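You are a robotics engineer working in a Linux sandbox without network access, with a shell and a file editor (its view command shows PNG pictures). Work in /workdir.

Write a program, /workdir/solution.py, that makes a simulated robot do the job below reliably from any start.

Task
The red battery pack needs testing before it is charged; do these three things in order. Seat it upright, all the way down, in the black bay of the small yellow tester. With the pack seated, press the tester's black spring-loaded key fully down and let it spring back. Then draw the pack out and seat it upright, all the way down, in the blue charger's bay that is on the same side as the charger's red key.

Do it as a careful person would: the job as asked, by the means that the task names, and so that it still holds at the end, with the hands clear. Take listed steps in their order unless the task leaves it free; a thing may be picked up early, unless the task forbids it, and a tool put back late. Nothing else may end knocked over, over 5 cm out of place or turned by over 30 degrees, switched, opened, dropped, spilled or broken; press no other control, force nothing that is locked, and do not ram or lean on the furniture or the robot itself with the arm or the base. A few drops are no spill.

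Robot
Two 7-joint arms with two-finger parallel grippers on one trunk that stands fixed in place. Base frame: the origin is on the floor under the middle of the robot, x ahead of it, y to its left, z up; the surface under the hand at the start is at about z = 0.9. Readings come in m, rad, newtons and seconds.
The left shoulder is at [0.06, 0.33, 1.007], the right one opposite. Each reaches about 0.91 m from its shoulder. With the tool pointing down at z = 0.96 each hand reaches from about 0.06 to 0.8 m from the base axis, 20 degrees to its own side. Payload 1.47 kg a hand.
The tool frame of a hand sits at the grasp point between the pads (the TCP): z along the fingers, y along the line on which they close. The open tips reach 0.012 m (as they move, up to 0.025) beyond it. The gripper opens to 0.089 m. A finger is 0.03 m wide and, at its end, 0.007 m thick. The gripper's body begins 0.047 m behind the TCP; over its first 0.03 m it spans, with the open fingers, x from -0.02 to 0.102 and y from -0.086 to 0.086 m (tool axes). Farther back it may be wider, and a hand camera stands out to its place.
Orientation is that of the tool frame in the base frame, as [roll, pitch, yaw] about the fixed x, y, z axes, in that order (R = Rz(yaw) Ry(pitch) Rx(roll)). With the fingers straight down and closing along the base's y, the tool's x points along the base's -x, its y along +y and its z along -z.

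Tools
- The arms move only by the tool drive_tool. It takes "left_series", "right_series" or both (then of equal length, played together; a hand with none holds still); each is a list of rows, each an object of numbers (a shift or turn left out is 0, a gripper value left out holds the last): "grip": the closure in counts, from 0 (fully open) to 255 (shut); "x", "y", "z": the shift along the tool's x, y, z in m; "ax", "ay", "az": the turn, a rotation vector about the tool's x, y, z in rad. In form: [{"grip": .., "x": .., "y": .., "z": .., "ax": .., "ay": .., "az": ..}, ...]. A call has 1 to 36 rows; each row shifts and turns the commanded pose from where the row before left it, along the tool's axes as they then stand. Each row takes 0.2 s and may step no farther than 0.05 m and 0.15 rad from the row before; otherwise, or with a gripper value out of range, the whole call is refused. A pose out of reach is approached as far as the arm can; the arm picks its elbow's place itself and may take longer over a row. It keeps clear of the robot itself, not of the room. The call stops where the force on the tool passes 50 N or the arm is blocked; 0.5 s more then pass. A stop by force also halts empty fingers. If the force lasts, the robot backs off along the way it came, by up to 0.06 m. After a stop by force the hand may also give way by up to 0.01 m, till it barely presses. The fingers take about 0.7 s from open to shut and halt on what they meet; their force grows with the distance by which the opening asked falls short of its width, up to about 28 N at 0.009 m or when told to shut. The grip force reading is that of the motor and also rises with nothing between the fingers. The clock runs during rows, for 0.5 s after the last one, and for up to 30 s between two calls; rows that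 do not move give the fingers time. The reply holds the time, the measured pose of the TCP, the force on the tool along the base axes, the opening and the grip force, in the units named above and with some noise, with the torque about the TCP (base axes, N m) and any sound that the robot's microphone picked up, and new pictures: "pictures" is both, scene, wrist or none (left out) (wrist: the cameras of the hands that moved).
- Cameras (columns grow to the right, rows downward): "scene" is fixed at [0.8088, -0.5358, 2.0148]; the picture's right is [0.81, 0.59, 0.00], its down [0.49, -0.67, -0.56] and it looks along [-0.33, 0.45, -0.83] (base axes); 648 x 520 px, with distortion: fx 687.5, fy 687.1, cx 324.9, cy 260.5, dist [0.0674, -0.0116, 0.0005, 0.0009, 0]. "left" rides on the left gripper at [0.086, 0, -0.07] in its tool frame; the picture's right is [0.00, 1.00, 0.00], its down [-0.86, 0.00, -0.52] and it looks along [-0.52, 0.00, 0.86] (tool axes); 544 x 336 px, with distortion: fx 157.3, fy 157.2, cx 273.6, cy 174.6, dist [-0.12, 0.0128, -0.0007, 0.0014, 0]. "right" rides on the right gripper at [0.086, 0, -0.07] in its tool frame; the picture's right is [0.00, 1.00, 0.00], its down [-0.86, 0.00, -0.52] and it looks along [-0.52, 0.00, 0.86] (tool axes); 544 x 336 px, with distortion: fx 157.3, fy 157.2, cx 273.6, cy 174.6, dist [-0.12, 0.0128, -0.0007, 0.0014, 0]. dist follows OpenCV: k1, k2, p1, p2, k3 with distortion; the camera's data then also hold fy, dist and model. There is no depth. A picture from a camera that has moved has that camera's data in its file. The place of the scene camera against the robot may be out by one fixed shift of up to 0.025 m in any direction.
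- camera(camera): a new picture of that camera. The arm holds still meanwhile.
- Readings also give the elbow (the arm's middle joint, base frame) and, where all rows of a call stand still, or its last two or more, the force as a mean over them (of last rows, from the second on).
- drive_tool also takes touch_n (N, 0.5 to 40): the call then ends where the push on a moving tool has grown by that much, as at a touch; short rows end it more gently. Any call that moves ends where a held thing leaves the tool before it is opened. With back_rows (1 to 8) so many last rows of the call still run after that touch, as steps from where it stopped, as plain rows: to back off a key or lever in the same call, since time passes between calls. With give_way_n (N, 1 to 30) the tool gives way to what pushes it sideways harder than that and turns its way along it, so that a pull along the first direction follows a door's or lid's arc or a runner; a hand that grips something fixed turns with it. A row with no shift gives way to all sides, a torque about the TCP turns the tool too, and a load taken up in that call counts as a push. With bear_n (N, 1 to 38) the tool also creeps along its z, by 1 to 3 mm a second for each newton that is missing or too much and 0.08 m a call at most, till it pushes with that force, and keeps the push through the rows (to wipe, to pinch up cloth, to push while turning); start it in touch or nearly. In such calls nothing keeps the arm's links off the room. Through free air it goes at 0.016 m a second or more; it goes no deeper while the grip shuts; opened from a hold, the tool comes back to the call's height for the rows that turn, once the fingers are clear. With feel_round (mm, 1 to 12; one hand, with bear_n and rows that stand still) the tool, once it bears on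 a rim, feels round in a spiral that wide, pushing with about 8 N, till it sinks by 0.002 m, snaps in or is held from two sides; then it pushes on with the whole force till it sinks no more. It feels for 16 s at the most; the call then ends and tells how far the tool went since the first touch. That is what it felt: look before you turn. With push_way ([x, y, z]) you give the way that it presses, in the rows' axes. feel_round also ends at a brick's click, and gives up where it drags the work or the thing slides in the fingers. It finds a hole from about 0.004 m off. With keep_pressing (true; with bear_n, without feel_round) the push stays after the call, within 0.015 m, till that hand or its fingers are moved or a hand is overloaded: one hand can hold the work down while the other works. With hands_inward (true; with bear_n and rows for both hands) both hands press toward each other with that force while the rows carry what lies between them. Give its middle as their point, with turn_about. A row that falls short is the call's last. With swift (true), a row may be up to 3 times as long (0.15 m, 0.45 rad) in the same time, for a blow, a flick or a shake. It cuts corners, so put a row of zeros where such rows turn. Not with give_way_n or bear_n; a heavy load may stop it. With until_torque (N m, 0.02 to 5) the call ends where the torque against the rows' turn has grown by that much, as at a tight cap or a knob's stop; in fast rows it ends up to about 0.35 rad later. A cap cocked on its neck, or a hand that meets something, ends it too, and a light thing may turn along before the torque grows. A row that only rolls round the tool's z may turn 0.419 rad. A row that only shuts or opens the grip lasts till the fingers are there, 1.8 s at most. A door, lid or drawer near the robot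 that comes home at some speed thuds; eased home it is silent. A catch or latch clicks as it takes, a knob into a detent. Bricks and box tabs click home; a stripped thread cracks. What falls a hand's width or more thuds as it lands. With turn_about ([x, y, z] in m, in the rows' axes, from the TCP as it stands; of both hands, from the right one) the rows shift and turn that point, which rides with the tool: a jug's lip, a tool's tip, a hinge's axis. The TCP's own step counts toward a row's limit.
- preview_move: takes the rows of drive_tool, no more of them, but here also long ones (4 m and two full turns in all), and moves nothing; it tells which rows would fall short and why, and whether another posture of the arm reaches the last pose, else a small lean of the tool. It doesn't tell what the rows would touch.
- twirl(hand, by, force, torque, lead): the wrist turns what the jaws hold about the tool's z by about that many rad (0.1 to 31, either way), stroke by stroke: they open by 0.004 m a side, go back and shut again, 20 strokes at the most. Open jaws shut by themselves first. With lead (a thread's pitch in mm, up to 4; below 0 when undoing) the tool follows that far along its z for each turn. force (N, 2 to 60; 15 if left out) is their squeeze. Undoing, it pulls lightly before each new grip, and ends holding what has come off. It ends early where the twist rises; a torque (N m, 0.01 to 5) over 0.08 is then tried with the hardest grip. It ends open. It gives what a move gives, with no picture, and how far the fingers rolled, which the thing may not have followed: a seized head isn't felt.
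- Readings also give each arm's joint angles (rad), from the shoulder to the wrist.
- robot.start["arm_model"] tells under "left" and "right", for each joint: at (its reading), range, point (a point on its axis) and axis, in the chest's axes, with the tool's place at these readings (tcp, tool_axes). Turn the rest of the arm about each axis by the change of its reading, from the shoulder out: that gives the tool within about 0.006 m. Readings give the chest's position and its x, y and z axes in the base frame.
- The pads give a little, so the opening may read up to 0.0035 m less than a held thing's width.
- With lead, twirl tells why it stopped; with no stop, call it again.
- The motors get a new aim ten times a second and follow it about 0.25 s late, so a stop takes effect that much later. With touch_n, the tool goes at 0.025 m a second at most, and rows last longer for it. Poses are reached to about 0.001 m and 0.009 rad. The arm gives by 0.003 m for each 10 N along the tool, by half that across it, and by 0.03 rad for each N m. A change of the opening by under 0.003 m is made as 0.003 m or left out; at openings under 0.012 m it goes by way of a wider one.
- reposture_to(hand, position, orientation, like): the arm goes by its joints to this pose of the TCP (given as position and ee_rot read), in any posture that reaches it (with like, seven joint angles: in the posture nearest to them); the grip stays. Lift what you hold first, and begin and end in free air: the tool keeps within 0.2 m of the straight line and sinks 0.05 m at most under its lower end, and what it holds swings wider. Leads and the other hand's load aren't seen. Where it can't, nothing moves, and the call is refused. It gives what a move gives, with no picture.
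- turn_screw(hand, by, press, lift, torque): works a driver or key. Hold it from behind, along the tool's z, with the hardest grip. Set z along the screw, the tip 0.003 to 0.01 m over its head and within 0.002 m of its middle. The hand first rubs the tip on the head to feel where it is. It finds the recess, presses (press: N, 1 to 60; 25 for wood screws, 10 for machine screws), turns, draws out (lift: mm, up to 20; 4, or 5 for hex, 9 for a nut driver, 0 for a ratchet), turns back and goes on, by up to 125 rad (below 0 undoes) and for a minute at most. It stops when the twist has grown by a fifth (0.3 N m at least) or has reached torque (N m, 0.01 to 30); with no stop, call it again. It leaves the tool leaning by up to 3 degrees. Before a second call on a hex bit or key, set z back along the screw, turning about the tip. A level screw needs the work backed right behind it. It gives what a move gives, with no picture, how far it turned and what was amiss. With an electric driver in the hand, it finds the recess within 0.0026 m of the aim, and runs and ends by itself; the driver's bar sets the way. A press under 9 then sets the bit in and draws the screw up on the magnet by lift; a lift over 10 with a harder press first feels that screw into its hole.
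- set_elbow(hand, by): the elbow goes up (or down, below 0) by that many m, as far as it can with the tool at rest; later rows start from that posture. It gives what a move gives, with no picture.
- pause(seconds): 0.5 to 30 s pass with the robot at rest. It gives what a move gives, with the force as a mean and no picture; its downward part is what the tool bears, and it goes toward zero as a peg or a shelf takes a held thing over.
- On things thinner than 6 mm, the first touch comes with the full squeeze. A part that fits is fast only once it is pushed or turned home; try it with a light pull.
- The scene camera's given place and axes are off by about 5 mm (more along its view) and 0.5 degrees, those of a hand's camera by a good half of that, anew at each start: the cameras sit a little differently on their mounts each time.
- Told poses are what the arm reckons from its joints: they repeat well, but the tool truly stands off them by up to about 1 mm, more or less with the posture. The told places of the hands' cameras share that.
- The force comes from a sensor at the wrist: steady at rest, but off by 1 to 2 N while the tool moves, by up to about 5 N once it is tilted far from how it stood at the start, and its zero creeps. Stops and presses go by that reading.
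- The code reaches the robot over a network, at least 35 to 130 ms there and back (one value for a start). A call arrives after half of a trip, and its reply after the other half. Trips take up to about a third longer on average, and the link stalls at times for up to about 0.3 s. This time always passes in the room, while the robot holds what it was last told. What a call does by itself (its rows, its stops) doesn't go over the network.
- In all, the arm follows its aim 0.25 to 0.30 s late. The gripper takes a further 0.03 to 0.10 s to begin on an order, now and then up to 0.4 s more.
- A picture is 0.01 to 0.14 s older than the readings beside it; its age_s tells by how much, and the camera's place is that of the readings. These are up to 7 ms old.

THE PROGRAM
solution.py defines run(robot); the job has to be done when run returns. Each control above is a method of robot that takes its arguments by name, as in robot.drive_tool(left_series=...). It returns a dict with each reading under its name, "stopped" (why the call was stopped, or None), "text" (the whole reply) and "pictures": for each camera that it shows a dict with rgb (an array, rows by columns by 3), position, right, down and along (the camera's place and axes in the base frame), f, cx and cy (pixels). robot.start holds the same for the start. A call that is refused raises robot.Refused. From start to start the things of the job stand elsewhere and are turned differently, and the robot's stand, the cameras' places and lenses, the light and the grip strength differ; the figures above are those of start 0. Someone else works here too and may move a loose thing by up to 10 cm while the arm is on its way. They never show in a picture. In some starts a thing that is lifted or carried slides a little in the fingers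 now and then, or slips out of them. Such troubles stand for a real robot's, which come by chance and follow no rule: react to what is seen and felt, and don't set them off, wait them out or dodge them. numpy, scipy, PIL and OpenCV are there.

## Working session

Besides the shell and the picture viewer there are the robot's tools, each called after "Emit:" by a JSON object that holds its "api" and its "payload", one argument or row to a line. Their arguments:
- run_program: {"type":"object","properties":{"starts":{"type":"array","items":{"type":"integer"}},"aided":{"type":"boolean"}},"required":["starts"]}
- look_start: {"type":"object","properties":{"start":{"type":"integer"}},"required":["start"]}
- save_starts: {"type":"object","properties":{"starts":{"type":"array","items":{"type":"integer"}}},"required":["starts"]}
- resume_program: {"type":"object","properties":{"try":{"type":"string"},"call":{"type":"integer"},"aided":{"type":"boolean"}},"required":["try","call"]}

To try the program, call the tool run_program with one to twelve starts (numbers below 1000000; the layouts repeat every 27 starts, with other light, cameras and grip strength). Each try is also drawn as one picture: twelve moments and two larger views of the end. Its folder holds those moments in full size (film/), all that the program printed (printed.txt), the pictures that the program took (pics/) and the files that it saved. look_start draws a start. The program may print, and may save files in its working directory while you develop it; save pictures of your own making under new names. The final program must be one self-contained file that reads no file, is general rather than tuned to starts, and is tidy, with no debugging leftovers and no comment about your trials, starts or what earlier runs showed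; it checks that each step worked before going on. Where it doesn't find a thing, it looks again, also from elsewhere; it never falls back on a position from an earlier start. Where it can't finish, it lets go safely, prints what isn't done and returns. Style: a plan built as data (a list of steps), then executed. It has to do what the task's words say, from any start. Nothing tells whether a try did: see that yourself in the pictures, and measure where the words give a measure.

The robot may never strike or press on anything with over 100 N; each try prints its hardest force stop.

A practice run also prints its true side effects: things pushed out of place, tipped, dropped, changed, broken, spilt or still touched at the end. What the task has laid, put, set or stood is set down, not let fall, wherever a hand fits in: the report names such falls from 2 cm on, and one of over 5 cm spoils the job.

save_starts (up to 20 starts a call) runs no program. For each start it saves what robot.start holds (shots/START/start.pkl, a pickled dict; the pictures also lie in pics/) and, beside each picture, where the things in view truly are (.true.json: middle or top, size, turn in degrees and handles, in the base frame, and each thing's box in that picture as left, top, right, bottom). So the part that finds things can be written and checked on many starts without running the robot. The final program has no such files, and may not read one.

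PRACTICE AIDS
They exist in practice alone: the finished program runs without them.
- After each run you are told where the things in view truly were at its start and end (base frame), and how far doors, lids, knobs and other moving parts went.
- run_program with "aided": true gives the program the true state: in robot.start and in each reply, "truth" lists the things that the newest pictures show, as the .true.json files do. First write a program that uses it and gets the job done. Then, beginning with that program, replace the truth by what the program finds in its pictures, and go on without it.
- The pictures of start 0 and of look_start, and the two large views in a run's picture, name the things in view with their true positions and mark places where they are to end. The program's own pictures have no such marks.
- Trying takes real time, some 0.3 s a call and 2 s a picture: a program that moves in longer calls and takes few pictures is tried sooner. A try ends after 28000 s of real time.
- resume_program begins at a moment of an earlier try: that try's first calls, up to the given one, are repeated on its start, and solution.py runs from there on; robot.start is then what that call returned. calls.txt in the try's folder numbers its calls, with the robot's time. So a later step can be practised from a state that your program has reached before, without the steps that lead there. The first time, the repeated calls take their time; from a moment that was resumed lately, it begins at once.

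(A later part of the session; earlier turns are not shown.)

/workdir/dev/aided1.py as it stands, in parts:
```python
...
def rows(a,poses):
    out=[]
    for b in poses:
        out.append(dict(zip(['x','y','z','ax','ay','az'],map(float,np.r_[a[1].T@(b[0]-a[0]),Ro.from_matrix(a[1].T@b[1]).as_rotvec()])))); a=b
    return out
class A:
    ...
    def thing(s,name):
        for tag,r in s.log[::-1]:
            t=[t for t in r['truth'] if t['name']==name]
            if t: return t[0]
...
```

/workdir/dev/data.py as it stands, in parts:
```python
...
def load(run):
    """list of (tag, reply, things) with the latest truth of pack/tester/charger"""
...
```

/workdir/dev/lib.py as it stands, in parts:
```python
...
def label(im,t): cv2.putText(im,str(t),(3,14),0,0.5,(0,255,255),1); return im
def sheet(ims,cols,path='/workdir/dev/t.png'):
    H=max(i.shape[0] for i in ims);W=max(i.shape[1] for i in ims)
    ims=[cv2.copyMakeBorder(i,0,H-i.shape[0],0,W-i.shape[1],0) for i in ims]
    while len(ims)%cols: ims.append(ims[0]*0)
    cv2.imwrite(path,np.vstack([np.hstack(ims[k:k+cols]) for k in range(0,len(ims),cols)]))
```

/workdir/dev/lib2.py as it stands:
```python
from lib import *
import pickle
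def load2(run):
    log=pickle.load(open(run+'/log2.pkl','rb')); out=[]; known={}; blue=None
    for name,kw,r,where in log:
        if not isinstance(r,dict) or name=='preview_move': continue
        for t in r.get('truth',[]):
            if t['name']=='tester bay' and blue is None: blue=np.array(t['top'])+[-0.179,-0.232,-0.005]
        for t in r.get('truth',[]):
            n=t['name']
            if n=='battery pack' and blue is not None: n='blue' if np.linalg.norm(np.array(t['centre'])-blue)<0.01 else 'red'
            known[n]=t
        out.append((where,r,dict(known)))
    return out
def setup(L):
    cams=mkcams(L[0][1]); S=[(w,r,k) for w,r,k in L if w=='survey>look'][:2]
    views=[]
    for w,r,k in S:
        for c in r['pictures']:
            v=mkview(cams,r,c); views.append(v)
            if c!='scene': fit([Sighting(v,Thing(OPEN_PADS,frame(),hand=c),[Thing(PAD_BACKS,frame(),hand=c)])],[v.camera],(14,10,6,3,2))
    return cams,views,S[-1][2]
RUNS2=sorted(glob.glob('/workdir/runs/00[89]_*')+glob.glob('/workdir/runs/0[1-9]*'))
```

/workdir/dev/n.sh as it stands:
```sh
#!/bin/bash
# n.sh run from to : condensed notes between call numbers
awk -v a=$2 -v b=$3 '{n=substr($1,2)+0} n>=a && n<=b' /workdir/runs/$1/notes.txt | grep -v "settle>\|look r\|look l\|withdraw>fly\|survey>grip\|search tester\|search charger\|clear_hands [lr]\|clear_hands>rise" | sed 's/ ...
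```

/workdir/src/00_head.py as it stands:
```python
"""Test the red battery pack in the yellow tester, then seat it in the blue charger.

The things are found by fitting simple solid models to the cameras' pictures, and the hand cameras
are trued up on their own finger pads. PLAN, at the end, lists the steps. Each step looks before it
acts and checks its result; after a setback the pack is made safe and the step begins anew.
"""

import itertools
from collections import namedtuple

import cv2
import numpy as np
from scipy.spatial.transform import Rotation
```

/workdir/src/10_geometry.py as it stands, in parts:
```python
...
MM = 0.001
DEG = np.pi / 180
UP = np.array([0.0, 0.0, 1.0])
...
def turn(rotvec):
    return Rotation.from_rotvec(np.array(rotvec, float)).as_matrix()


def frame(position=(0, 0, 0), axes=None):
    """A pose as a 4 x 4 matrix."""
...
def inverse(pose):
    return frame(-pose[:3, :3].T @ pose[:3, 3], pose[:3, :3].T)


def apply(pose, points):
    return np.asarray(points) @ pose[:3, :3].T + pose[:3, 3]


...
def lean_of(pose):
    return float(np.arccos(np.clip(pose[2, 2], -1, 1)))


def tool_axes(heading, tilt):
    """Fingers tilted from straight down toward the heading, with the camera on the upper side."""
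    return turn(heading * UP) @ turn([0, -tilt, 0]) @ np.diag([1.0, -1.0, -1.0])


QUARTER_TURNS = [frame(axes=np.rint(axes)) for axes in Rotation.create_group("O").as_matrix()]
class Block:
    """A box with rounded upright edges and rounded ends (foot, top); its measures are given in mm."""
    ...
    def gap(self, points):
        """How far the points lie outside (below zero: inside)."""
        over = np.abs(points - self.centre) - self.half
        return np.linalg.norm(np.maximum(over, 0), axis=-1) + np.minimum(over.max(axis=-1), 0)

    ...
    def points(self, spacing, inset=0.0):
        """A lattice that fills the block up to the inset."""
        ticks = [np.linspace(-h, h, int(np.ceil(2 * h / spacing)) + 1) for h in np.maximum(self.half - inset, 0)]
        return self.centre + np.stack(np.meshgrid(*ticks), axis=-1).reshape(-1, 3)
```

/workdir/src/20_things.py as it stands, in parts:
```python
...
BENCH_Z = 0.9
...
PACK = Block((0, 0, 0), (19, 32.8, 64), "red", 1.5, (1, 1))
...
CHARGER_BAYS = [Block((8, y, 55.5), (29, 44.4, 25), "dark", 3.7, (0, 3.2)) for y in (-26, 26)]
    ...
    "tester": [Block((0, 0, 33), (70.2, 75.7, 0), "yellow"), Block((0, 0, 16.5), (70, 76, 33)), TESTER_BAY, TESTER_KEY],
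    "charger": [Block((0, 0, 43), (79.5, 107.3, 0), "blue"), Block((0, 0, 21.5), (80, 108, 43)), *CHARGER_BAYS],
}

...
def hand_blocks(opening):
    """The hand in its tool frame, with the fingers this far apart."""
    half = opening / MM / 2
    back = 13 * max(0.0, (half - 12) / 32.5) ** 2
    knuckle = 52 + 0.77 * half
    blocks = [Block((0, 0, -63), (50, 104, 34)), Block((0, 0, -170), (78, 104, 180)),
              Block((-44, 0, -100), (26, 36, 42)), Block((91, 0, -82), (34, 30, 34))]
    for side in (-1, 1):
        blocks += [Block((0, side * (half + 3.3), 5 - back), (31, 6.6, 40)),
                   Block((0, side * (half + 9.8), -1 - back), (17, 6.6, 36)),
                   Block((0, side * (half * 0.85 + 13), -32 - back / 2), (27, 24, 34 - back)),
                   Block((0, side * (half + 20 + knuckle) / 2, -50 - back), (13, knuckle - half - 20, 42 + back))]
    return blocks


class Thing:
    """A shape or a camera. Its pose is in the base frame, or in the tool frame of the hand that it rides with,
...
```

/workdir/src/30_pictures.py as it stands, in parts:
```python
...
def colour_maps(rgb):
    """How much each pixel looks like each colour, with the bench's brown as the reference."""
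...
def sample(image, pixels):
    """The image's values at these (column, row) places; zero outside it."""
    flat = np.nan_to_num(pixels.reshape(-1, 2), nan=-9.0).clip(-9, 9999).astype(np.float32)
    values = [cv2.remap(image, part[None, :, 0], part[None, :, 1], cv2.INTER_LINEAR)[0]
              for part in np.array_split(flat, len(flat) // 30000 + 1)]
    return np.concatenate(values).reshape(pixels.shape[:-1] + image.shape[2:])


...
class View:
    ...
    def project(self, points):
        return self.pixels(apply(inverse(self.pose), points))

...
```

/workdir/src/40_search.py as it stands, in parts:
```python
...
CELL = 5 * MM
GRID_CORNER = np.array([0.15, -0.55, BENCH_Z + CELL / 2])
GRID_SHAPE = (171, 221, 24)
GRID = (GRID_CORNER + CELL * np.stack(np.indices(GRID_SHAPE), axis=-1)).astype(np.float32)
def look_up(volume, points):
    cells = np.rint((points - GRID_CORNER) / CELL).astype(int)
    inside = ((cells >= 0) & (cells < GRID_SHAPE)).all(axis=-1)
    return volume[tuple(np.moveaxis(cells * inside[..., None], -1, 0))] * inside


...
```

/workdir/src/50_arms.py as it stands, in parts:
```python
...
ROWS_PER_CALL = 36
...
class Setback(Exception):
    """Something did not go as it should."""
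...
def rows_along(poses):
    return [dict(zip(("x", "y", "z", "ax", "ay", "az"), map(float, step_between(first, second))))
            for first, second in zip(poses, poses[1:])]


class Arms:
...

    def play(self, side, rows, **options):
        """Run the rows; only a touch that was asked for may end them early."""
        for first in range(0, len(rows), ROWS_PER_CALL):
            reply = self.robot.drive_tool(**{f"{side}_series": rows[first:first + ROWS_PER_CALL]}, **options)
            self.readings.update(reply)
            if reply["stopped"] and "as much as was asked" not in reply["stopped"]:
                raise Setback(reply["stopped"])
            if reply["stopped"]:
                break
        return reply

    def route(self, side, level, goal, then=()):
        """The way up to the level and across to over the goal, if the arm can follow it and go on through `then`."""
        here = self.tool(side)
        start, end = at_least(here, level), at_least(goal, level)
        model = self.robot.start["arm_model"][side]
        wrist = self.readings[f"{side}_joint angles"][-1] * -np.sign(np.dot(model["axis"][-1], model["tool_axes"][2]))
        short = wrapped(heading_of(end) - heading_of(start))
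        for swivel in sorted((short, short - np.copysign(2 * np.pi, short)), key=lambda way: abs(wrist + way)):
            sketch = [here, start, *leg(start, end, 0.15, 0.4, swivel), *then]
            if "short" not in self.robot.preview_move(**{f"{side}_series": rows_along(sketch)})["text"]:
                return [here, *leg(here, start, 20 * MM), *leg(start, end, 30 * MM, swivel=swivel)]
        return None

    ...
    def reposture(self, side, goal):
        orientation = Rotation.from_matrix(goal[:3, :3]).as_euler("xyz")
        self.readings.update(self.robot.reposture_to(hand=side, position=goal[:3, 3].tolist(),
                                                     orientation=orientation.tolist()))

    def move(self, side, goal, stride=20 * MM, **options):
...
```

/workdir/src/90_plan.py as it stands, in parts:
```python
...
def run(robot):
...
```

```bash
cd /workdir && dev/n.sh 010_start16 68 79; echo; dev/n.sh 010_start14 92 215 | grep -v "route\|take>grip.*0.04\|take>move\|fly>fly\|search pack\|>rise" | head -64
```

```text
[68 101.3] track pack True [0.93] [629.3 112. 968.9] 2.4 lean 0.0 ([0.629, 0.112, 0.969], -90.0, 0)
[69 102.3] take>move l [ 625.6 112.4 1064.9] Fz -0.1 w 0.0488 q7 0.763 
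[70 105.9] take>feel>move l [627.2 112.4 992.2] Fz 0.1 w 0.0488 q7 0.904 
[71 106.9] track pack True [0.96] [628.2 111.6 969.3] -0.9 lean 0.0 ([0.629, 0.112, 0.969], -90.0, 0)
[73 109.2] take>grip l [625.6 111.6 993.1] Fz 0.0 w 0.034 q7 0.833 
[74 110.5] take>rise>move l [ 625.1 110.4 1065.1] Fz -1.0 w 0.034 q7 0.689 
[75 111.5] track_held pack True [0.79 0.75 0.62] [ 628.1 110.7 1020.7] -0.7 lean 16.8 slid [ 0.4 -20.3 -16.8] ([0.628, 0.111, 1.014], -93.0, 21)
[76 111.5] insert>fly>fly>route left: row 3 (row 3: the arm is stretched; short by 0.047 m and 0.0 rad; no clear posture reaches the last pose from here; it does with the
[77 111.5] insert>fly>fly>route left: row 7, 8, 9, 10, 11, 12, 13, 14, 15, 16, 17, 19 (row 7: the arm is stretched; short by 0.005 m and 0.262 rad; no clear posture reach
[79 113.3] clear_hands>set_down>rise>move l [ 625.4 111. 1083.8] Fz -1.0 w 0.034 q7 0.66 

[92 147.8] DROP {'n': 3, 'u': 0.5635572735154063, 'seen': 3} 2
[104 165.2] track pack True [0.63] [658.4 -78.7 911.5] 143.5 lean 95.5 ([0.66, -0.078, 0.912], -128.0, 92)
[110 178.4] study_pack>feel>move r [ 659.7 -80.1 1011.8] Fz 0.5 w 0.0888 q7 -0.492 
[111 179.4] track pack True [0.77] [659.3 -78.7 911.7] 142.6 lean 92.3 ([0.66, -0.078, 0.912], -128.0, 92)
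[111 179.4] track pack True [0.98] [659.5 -78.5 911.9] 142.4 lean 91.8 ([0.66, -0.078, 0.912], -128.0, 92)
[116 189.8] track pack True [0.98] [660. -77.5 914.3] -38.0 lean 92.5 ([0.66, -0.078, 0.912], -128.0, 92)
[118 196.5] take>feel>move r [659.4 -74.9 938.3] Fz 0.3 w 0.0488 q7 1.67 
[119 197.5] track pack True [0.98] [659.6 -77.5 913.5] -38.1 lean 94.2 ([0.66, -0.078, 0.912], -128.0, 92)
[122 201.0] take>grip r [656.7 -73.9 937.4] Fz 0.2 w 0.0339 q7 1.696 
[124 204.0] track_held pack True [0.88 0.88 0.88] [ 658.8 -77.7 1038.8] -37.8 lean 93.8 slid [-2. 0.3 0.4] ([0.659, -0.078, 1.04], -128.0, 92)
[126 206.0] track_held pack True [0.87 0.87 0.87] [ 658.9 -77.7 1039.6] -37.8 lean 93.7 slid [-2.1 0.4 0.6] ([0.659, -0.078, 1.041], -128.0, 92)
[130 211.2] track_held pack True [0.85 0.85 0.85] [ 450.5 -124.3 1040.2] -0.2 lean 91.2 slid [-0.9 0.1 -0.8] ([0.451, -0.124, 1.04], -90.0, 89)
[131 216.9] set_down>feel>move r [ 446.8 -123.8 944.6] Fz -0.7 w 0.0339 q7 1.169 
[132 219.1] set_down>feel>move r [ 446.6 -124.6 936. ] Fz 1.1 w 0.0339 q7 1.21 row 8 (right hand): touch
[133 220.1] set_down>release>grip r [ 446.7 -124.5 936. ] Fz 0.3 w 0.0499 q7 1.192 
[144 232.5] track pack True [0.89] [ 448.9 -124.3 909.7] -179.8 lean 91.0 ([0.45, -0.124, 0.91], -90.0, 90)
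[150 245.5] study_pack>feel>move r [ 449. -124.5 1009.9] Fz 0.4 w 0.0888 q7 0.923 
[151 246.6] track pack True [0.87] [ 449. -123.8 910.2] 180.0 lean 90.5 ([0.45, -0.124, 0.91], -90.0, 90)
[151 246.6] track pack True [0.96] [ 443.3 -122.2 903.5] -180.0 lean 94.1 ([0.45, -0.124, 0.91], -90.0, 90)
[155 256.2] take>grip r [ 441.5 -120.8 1064.5] Fz 0.2 w 0.08 q7 2.271 
[156 257.2] track pack True [0.99] [ 450.6 -121.3 904.4] -0.6 lean 93.6 ([0.45, -0.124, 0.91], -90.0, 90)
[158 264.5] take>feel>move r [ 448.2 -120.9 928.7] Fz 0.1 w 0.08 q7 2.334 
[159 265.6] track pack True [0.7] [ 449.3 -123.7 909.4] 0.1 lean 90.3 ([0.45, -0.124, 0.91], -90.0, 90)
[163 270.1] take>grip r [ 449.1 -122.5 933.9] Fz 0.2 w 0.064 q7 2.328 
[165 273.1] track_held pack True [0.7 0.7 0.7] [ 449.5 -124.6 1040. ] 0.0 lean 90.3 slid [ 0.3 -0.1 -0. ] ([0.449, -0.125, 1.04], -90.0, 90)
[167 275.0] track_held pack True [0.73 0.73 0.72] [ 449.6 -124.6 1040.8] 0.0 lean 90.3 slid [ 0.6 -0.1 -0. ] ([0.449, -0.125, 1.041], -90.0, 90)
[171 280.7] track_held pack True [0.98 0.98 0.98] [ 349.8 -174.8 1040.8] 90.1 lean 90.0 slid [0.3 0.1 0. ] ([0.35, -0.175, 1.041], 0.0, 90)
[172 286.4] set_down>feel>move r [ 347.8 -175.2 941.2] Fz -0.3 w 0.064 q7 0.838 
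[173 288.2] set_down>feel>move r [ 348.2 -174.3 934. ] Fz 0.5 w 0.064 q7 0.841 row 6 (right hand): touch
[174 289.2] set_down>release>grip r [ 347.2 -174.8 933.6] Fz 0.4 w 0.08 q7 0.843 
[185 302.0] track pack True [0.89] [ 349.6 -174.3 909.6] 89.4 lean 88.4 ([0.35, -0.174, 0.91], 0.0, 90)
[191 314.8] study_pack>feel>move r [ 349.1 -174.1 1010.5] Fz 0.3 w 0.0888 q7 0.96 
[192 315.8] track pack True [0.92] [ 349.9 -174. 909.6] 89.6 lean 89.1 ([0.35, -0.174, 0.91], 0.0, 90)
[192 315.8] track pack True [0.97] [ 349.9 -174.2 909.3] 89.3 lean 89.0 ([0.35, -0.174, 0.91], 0.0, 90)
[196 328.6] take>grip r [ 349.3 -175. 1065.1] Fz 0.1 w 0.08 q7 -2.189 
[197 329.6] track pack True [0.99] [ 353.2 -174.3 905.3] 89.7 lean 90.6 ([0.35, -0.174, 0.91], 0.0, 90)
[199 336.9] take>feel>move r [ 350.5 -175.9 929.6] Fz 0.2 w 0.08 q7 -2.189 
[200 338.0] track pack False [0.23] [ 353.2 -174.3 905.3] 89.7 lean 90.6 ([0.35, -0.174, 0.91], 0.0, 90)
[210 355.0] track pack True [0.9] [ 350. -174. 909.9] 88.4 lean 88.1 ([0.35, -0.174, 0.91], 0.0, 90)
```

```bash
cd /workdir && dev/n.sh 010_start19 83 106 | head -20; echo; dev/n.sh 010_start17 89 112 | head -14; echo;  dev/n.sh 010_start12 81 185 | grep "track\|route" | uniq -f 2| head -24; cd dev; cat > u7.py <<'E'
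from lib2 import *
ims=[]
for a in sys.argv[1:]:
    run,*ns=a.split(':'); log=pickle.load(open(f'../runs/{run}/log2.pkl','rb'))
    for n in ns:
        r=log[int(n)-1][2]; c=[c for c in r['pictures'] if c!='scene'][0]; p=r['pictures'][c]
        im=(255*(np.asarray(p['rgb'])[40:260,140:400,::-1]/255)**.8).astype(np.uint8); m=colour_maps(np.asarray(p['rgb'],np.float32))['red'][40:260,140:400]
        im=cv2.resize(im,None,fx=1.5,fy=1.5,interpolation=cv2.INTER_CUBIC); cs,_=cv2.findContours((cv2.resize(m,None,fx=1.5,fy=1.5)>.5).astype(np.uint8),cv2.RETR_LIST,cv2.CHAIN_APPROX_NONE); cv2.drawContours(im,cs,-1,(0,255,0),1)
        ims.append(label(im,run[4:]+' '+n))
sheet(ims,3)
E
```

```text
[83 128.6] insert>fly>fly l [ 715.6 79.2 1065. ] Fz -0.1 w 0.0 q7 0.559 thud 
[94 142.8] track pack True [0.86] [703.9 82.9 931.3] -1.7 lean 0.0 ([0.704, 0.082, 0.932], -91.0, 0)
[94 142.8] search pack True [0.86] [703.9 82.9 931.3] -1.7 lean 0.0 ([0.704, 0.082, 0.932], -91.0, 0)
[97 149.0] study_pack>reaches>route left: row 3, 4 (row 3: the arm is stretched; short by 0.029 m and 0.07 rad; no clear posture reaches the last pose from here; it does 
[98 149.0] study_pack>reaches>route left: row 8, 9, 10, 11, 12, 13, 14, 15, 16, 17, 18, 19 (row 8: the arm is stretched; short by 0.004 m and 0.07 rad; no clear posture r
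[99 149.0] study_pack>reaches>route left: row 9, 10, 11, 12 (row 9: the arm is stretched; short by 0.017 m and 0.209 rad; no clear posture reaches the last pose from here
[100 149.0] study_pack>reaches>route left: row 8, 9, 10, 11, 12 (row 8: the arm is stretched; short by 0.019 m and 0.244 rad; no clear posture reaches the last pose from 
[103 152.7] study_pack>fly>fly l [ 704. 83. 1067.] Fz -0.1 w 0.0888 q7 0.473 
[104 156.5] study_pack>feel>move l [ 703.3 82.4 1008.9] Fz 0.2 w 0.0888 q7 0.506 
[105 157.6] track pack True [0.91] [703.7 82.5 932. ] -1.5 lean 0.0 ([0.704, 0.082, 0.932], -91.0, 0)
[106 157.6] study_pack>reaches>route left: row 6, 7, 8, 9, 10 (row 6: the arm is stretched; short by 0.001 m and 0.314 rad; no clear posture reaches the last pose from he

[89 132.6] insert>fly>fly l [ 696.1 29.1 1065.8] Fz 0.0 w 0.0 q7 0.635 
[100 146.2] track pack True [0.57] [636.9 90.6 912.8] 86.2 lean 94.3 ([0.635, 0.089, 0.91], -6.0, 90)
[100 146.2] search pack True [0.57] [636.9 90.6 912.8] 86.2 lean 94.3 ([0.635, 0.089, 0.91], -6.0, 90)
[105 160.8] study_pack>fly>fly l [ 636.8 90.7 1065. ] Fz 0.1 w 0.0888 q7 -3.054 
[106 164.6] study_pack>feel>move l [ 636.6 90.9 1010.2] Fz 0.1 w 0.0888 q7 -3.046 
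[107 165.6] track pack True [0.67] [635.5 89. 909.6] 84.3 lean 89.1 ([0.635, 0.089, 0.91], -6.0, 90)
[107 165.6] search pack True [0.67] [635.5 89. 909.6] 84.3 lean 89.1 ([0.635, 0.089, 0.91], -6.0, 90)
[107 165.6] track pack True [0.76] [636.4 88.8 907.9] 83.2 lean 91.0 ([0.635, 0.089, 0.91], -6.0, 90)
[108 165.6] study_pack>reaches>route left: row 2, 3, 4 (row 2: joint 7 at its end (1 is at the shoulder); short by 0.002 m and 0.175 rad; no clear posture reaches the las
[109 165.6] study_pack>reaches>route left: row 15, 16, 17, 18, 19 (row 15: the arm is stretched; short by 0.001 m and 0.192 rad; no clear posture reaches the last pose fr

[92 142.3] track pack True [0.92] [695.3 104.8 911. ] 100.1 lean 91.3 ([0.697, 0.106, 0.91], -171.0, 90)
[95 148.5] study_pack>reaches>route left: row 3, 4 (row 3: the arm is stretched; short by 0.018 m and 0.052 rad
[96 148.5] study_pack>reaches>route left: row 10, 11, 12, 13, 14, 15, 16, 17, 18, 19 (row 10: the arm is stretched; short by 0.003 m and 0.052 rad
[101 155.9] track pack True [0.93] [695.4 105.5 910. ] 100.3 lean 91.8 ([0.697, 0.106, 0.91], -171.0, 90)
[101 155.9] track pack True [1.] [695.3 105.6 907.9] 99.7 lean 92.4 ([0.697, 0.106, 0.91], -171.0, 90)
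[113 177.4] track pack True [0.92] [695.5 104.5 911.4] 100.0 lean 90.8 ([0.697, 0.106, 0.91], -171.0, 90)
[116 183.7] study_pack>reaches>route left: row 3, 4 (row 3: the arm is stretched; short by 0.018 m and 0.035 rad
[117 183.7] study_pack>reaches>route left: row 10, 11, 12, 13, 14, 15, 16, 17, 18, 19 (row 10: the arm is stretched; short by 0.004 m and 0.052 rad
[122 190.8] track pack True [0.93] [695.5 105.3 910.4] 100.3 lean 91.5 ([0.697, 0.106, 0.91], -171.0, 90)
[122 190.8] track pack True [1.] [695.3 105.4 908.2] 99.7 lean 92.2 ([0.697, 0.106, 0.91], -171.0, 90)
[134 213.2] track pack True [0.89] [695.5 104.7 911.3] 100.1 lean 90.7 ([0.697, 0.106, 0.91], -171.0, 90)
[137 219.3] study_pack>reaches>route left: row 3, 4 (row 3: the arm is stretched; short by 0.018 m and 0.035 rad
[138 219.3] study_pack>reaches>route left: row 11, 12, 13, 14, 15, 16, 17, 18, 19 (row 11: the arm is stretched; short by 0.015 m and 0.367 rad
[143 226.4] track pack True [0.92] [695.5 105.3 910.5] 100.2 lean 91.8 ([0.697, 0.106, 0.91], -171.0, 90)
[143 226.4] track pack True [1.] [695.4 105.4 908.8] 99.6 lean 92.2 ([0.697, 0.106, 0.91], -171.0, 90)
[155 248.8] track pack True [0.91] [695.4 105. 910.7] 100.1 lean 91.1 ([0.697, 0.106, 0.91], -171.0, 90)
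[158 256.9] study_pack>reaches>route left: row 3, 4 (row 3: the arm is stretched; short by 0.018 m and 0.052 rad
[159 256.9] study_pack>reaches>route left: row 10, 11, 12, 13, 14, 15, 16, 17, 18, 19 (row 10: the arm is stretched; short by 0.004 m and 0.052 rad
[164 265.4] track pack True [0.94] [695.3 105.4 910.3] 100.1 lean 92.0 ([0.697, 0.106, 0.91], -171.0, 90)
[164 265.4] track pack True [1.] [695.1 105.4 908.6] 99.6 lean 92.3 ([0.697, 0.106, 0.91], -171.0, 90)
[176 287.9] track pack True [0.89] [695.6 104.8 911. ] 100.4 lean 91.2 ([0.697, 0.106, 0.91], -171.0, 90)
[179 294.0] study_pack>reaches>route left: row 3, 4 (row 3: the arm is stretched; short by 0.018 m and 0.052 rad
[180 294.0] study_pack>reaches>route left: row 11, 12, 13, 14, 15, 16, 17, 18, 19 (row 11: the arm is stretched; short by 0.015 m and 0.367 rad
[185 301.2] track pack True [0.93] [695.5 105.6 910. ] 100.3 lean 91.8 ([0.697, 0.106, 0.91], -171.0, 90)
```

```bash
cd /workdir/dev && python3 u7.py 010_start18:138:108 010_start19:105 010_start17:107 010_start12:101 010_start16:140 010_start14:200:151; dev=1; ./n.sh 010_start17 109 118 | head
```

```text
[109 165.6] study_pack>reaches>route left: row 15, 16, 17, 18, 19 (row 15: the arm is stretched; short by 0.001 m and 0.192 rad; no clear posture reaches the last pose fr
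```

View /workdir/dev/t.png

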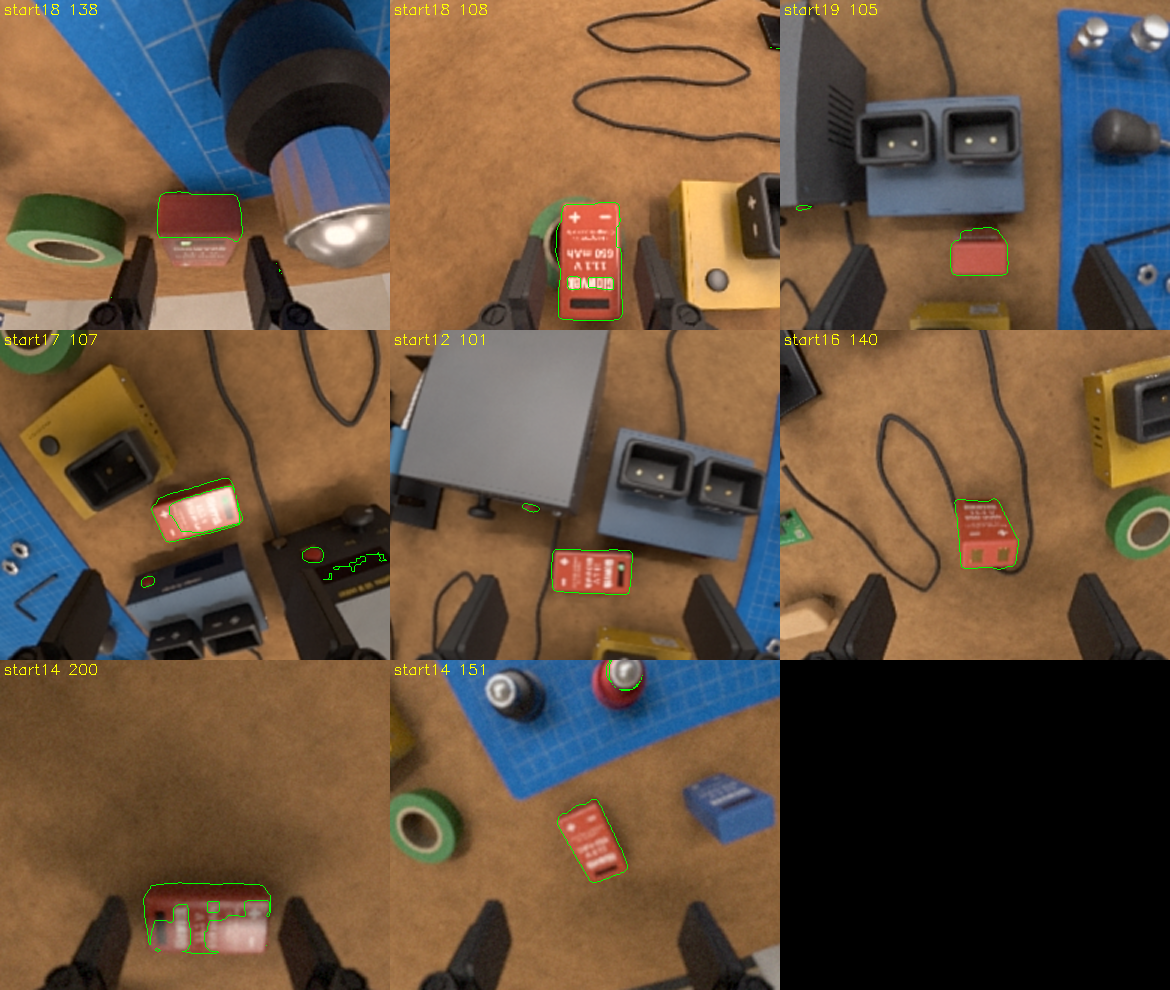

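```bash
cd /workdir && cat > src/60_grasps.py <<'E'
# ---------------------------------------------------------------- grasps and resting places

PAD = Block((0, 0, 5), (31, 0, 40))   # the face of a shut pad, in the tool frame
GRIP_DEPTH = 12 * MM                  # of the pads' middle under the pack's top
FINGER_ROOM = 8 * MM                  # between each open pad and the pack
STEEPEST = 63 * DEG                   # the most that the fingers lean from straight down
HANDY_PLACE = np.array([0.38, 0.0, BENCH_Z])   # where both arms work well

Grasp = namedtuple("Grasp", "tool width opening")   # the tool in the pack's frame; the pads' gap when shut and open


def half_size(attitude):
    """The pack's half measures along the axes of an attitude (one of QUARTER_TURNS, in the pack's frame)."""
    return np.abs(attitude[:3, :3]).T @ PACK.half


def grasp_of(attitude, tilt, ahead=0.0, room=FINGER_ROOM):
    """The grasp from above, for a pack that has the attitude's z upward, closing along the attitude's y."""
    half, axes = half_size(attitude), tool_axes(0, tilt)
    pad_drop = PAD.half @ np.abs(axes[2])
    middle = np.array([ahead, 0, max(half[2] - GRIP_DEPTH, pad_drop + 4.5 * MM - half[2])])
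    return Grasp(attitude @ frame(middle - axes @ PAD.centre, axes), 2 * half[1], 2 * (half[1] + room))


def held_pack(side, in_tool):
    """The pack as it lies once the pads have squared and centred it."""
    closing = np.abs(in_tool[1, :3]).argmax()
    axis = in_tool[:3, closing] * np.sign(in_tool[1, closing])
    pose = frame(in_tool[:3, 3] * (1, 0, 1), turn(np.cross(axis, (0, 1, 0))) @ in_tool[:3, :3])
    along = np.arange(3) == closing
    return Thing([PACK], pose, np.r_[np.where(along, 0.3, (5, 5, 20)), np.where(along, 3, 0.3)], side)


@functools.lru_cache(maxsize=64)
def hand_points(opening):
    return np.vstack([block.points(12 * MM) for block in hand_blocks(opening)])


def resting_attitudes(tool_in_pack, opening, up):
    """The ways in which a pack so held can be set down; first those that turn `up` (in its own axes) upward."""
    ways = []
    for attitude in QUARTER_TURNS:
        tool = inverse(attitude) @ tool_in_pack
        if tool[1, 1] < -0.9 and lean_of(tool) > np.pi - STEEPEST:
            if apply(tool, hand_points(opening))[:, 2].min() + half_size(attitude)[2] > 2 * MM:
                ways.append(attitude)
    return sorted(ways, key=lambda attitude: -attitude[:3, 2] @ up)


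def rescue_grasps(pose, up):
    """Grasps for a pack in any pose: first the firm and easy ones with which `up` can be turned upward."""
    tops = [attitude for attitude in QUARTER_TURNS if (pose @ attitude)[2, 2] > 0.6]
    ranked = []
    for attitude, tilt, ahead, room in itertools.product(tops, (-45, -35, -20, 0, 10, 20, 35, 45, 55),
                                                         (-21, -10, 0, 10, 21), (FINGER_ROOM, FINGER_ROOM / 2)):
        grasp = grasp_of(attitude, tilt * DEG, ahead * MM, room)
        contact = apply(grasp.tool, PAD.points(1 * MM))
        contact = contact[PACK.gap(contact) < 0]
        lean = np.pi - lean_of(pose @ grasp.tool)
        rests = resting_attitudes(grasp.tool, grasp.width, up)
        if rests and lean < STEEPEST and len(contact) > 130:
            lever = np.linalg.norm((pose[:3, :3] @ contact.mean(axis=0))[:2])
            firmness = min(len(contact), 400) / 400 - 20 * lever - 10 * abs(grasp.width - 0.03)
            ranked.append((10 * rests[0][:3, 2] @ up + firmness + 100 * room - 0.5 * lean - 0.2 * (tilt < 0), grasp))
    return [grasp for _, grasp in sorted(ranked, key=lambda entry: -entry[0])]


def clearance(points, things, heights):
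    """The least gap between the points and the known things, or what may stand on the bench."""
    ground = look_up(np.broadcast_to(heights[..., None], GRID_SHAPE), points * (1, 1, 0) + GRID_CORNER * UP)
    gaps = [(points[:, 2] - np.maximum(ground, BENCH_Z)).min()]
    gaps += [block.gap(apply(inverse(thing.pose), points)).min() for thing in things for block in thing.blocks]
    return min(gaps)


def open_spots(views):
    """Places on the bare bench, the handiest of those with plenty of room first."""
    ground = GRID[:, :, 0] - CELL / 2 * UP
    bare = [sample(cv2.blur(view.maps["bench"], (3, 3)), view.project(ground)) > 0.6 for view in views]
    room = CELL * np.max([cv2.distanceTransform(image.astype(np.uint8), cv2.DIST_L2, 5) for image in bare], axis=0)
    spots, room = ground[::6, ::6].reshape(-1, 3), room[::6, ::6].ravel()
    order = np.argsort(0.15 * np.linalg.norm(spots - HANDY_PLACE, axis=1) - np.minimum(room, 0.1))
    return spots[order][room[order] > 40 * MM]
E
python3 - <<'E'
def sub(f,a,b):
    s=open(f).read(); assert s.count(a)==1,(f,a,s.count(a)); open(f,'w').write(s.replace(a,b))
sub('src/00_head.py','import itertools\n','import functools\nimport itertools\n')
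sub('src/20_things.py','Block((91, 0, -82), (34, 30, 34))','Block((91, 0, -82), (46, 42, 46))')
sub('src/20_things.py','''    "charger": [Block((0, 0, 43), (79.5, 107.3, 0), "blue"), Block((0, 0, 21.5), (80, 108, 43)), *CHARGER_BAYS],
''','''    "charger": [Block((0, 0, 43), (79.5, 107.3, 0), "blue"), Block((0, 0, 21.5), (80, 108, 43)), *CHARGER_BAYS,
                *(Block((-42, y, 21), (8, 14, 14)) for y in (-34, 34))],   # room for its key, on either side
''')
# arms: refusals become setbacks
sub('src/50_arms.py','''    def play(self, side, rows, **options):
        """Run the rows; only a touch that was asked for may end them early."""
        for first in range(0, len(rows), ROWS_PER_CALL):
            reply = self.robot.drive_tool(**{f"{side}_series": rows[first:first + ROWS_PER_CALL]}, **options)
            self.readings.update(reply)
            if reply["stopped"] and "as much as was asked" not in reply["stopped"]:
                raise Setback(reply["stopped"])
            if reply["stopped"]:
                break
        return reply
''','''    def order(self, control, **arguments):
        """Call one of the robot's controls; only a touch that was asked for may end it early."""
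        try:
            reply = control(**arguments)
        except self.robot.Refused as refusal:
            raise Setback(str(refusal)) from refusal
        self.readings.update(reply)
        if reply.get("stopped") and "as much as was asked" not in reply["stopped"]:
            raise Setback(reply["stopped"])
        return reply

    def play(self, side, rows, **options):
        for first in range(0, len(rows), ROWS_PER_CALL):
            reply = self.order(self.robot.drive_tool, **{f"{side}_series": rows[first:first + ROWS_PER_CALL]}, **options)
            if reply["stopped"]:
                break
        return reply
''')
sub('src/50_arms.py','''            if "short" not in self.robot.preview_move(**{f"{side}_series": rows_along(sketch)})["text"]:
''','''            if "short" not in self.order(self.robot.preview_move, **{f"{side}_series": rows_along(sketch)})["text"]:
''')
sub('src/50_arms.py','''        self.readings.update(self.robot.reposture_to(hand=side, position=goal[:3, 3].tolist(),
                                                     orientation=orientation.tolist()))
''','''        self.order(self.robot.reposture_to, hand=side, position=goal[:3, 3].tolist(), orientation=orientation.tolist())
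''')
E
python3 - <<'E'
import pickle
log=pickle.load(open('/workdir/runs/010_start18/log2.pkl','rb'))
for n,k,r,w in log:
    if n=='preview_move': print({a:b for a,b in r.items() if a!='pictures'}); break
for n,k,r,w in log:
    if n=='reposture_to': print(r['stopped'],list(r)); break
print([r for n,k,r,w in log if isinstance(r,str)][:3])
E
```

```text
{'stopped': None, 'text': 'every row is in reach', 'every row is in reach': '', 'truth': [{'name': 'battery pack', 'centre': [0.415, -0.183, 0.932], 'size': [0.034, 0.02, 0.064], 'yaw': -20.0, 'tilt': 0, 'foot_top_z': [0.9, 0.964]}, {'name': 'tester bay', 'top': [0.679, 0.012, 0.937], 'size': [0.037, 0.023], 'yaw': -90.0}, {'name': 'test key', 'centre': [0.647, -0.022, 0.935], 'handles': [[0.647, -0.022, 0.937]], 'moves': 'slides', 'axis': [0.0, 0.0, -1.0], 'now': -0.0, 'shut_open': [0.0, 0.002]}, {'name': 'charger right bay', 'top': [0.828, -0.021, 0.947], 'size': [0.037, 0.023], 'yaw': -90.0}, {'name': 'battery pack', 'centre': [0.5, -0.22, 0.932], 'size': [0.034, 0.02, 0.064], 'yaw': -90.0, 'tilt': 0, 'foot_top_z': [0.9, 0.964]}, {'name': 'knurled shaft cap', 'centre': [0.595, -0.185, 0.942], 'size': [0.015, 0.015, 0.016], 'yaw': -90.0, 'tilt': 0, 'foot_top_z': [0.934, 0.95]}, {'name': 'brushless motor', 'centre': [0.595, -0.185, 0.922], 'size': [0.032, 0.032, 0.039], 'yaw': -90.0, 'tilt': 0, 'foot_top_z': [0.903, 0.942]}, {'name': 'knurled shaft cap', 'centre': [0.615, -0.125, 0.942], 'size': [0.015, 0.015, 0.016], 'yaw': -90.0, 'tilt': 0, 'foot_top_z': [0.934, 0.95]}, {'name': 'brushless motor', 'centre': [0.615, -0.125, 0.922], 'size': [0.032, 0.032, 0.039], 'yaw': -90.0, 'tilt': 0, 'foot_top_z': [0.903, 0.942]}, {'name': 'insulating tape', 'centre': [0.575, 0.0, 0.909], 'size': [0.062, 0.062, 0.019], 'yaw': -90.0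, 'tilt': 0, 'foot_top_z': [0.9, 0.919]}, {'name': 'soldering iron cord', 'centre': [0.646, 0.161, 0.906], 'corners': [[0.718, 0.235, 0.941], [0.561, 0.22, 0.902], [0.555, 0.115, 0.902], [0.784, 0.092, 0.915]], 'top_z': 0.941}, {'name': 'nail brush', 'centre': [0.575, 0.37, 0.917], 'size': [0.095, 0.036, 0.034], 'yaw': -86.0, 'tilt': 0, 'foot_top_z': [0.9, 0.934]}]}
None ['stopped', 'text', 'time', 'left_position', 'left_ee_rot', 'left_contact_force', 'left_wrist_torque', 'left_gripper_width', 'left_grasp_force', 'left_joint angles', 'left_elbow', 'right_position', 'right_ee_rot', 'right_contact_force', 'right_wrist_torque', 'right_gripper_width', 'right_grasp_force', 'right_joint angles', 'right_elbow', 'chest position', 'chest axes', 'truth', 'pictures']
[]
```

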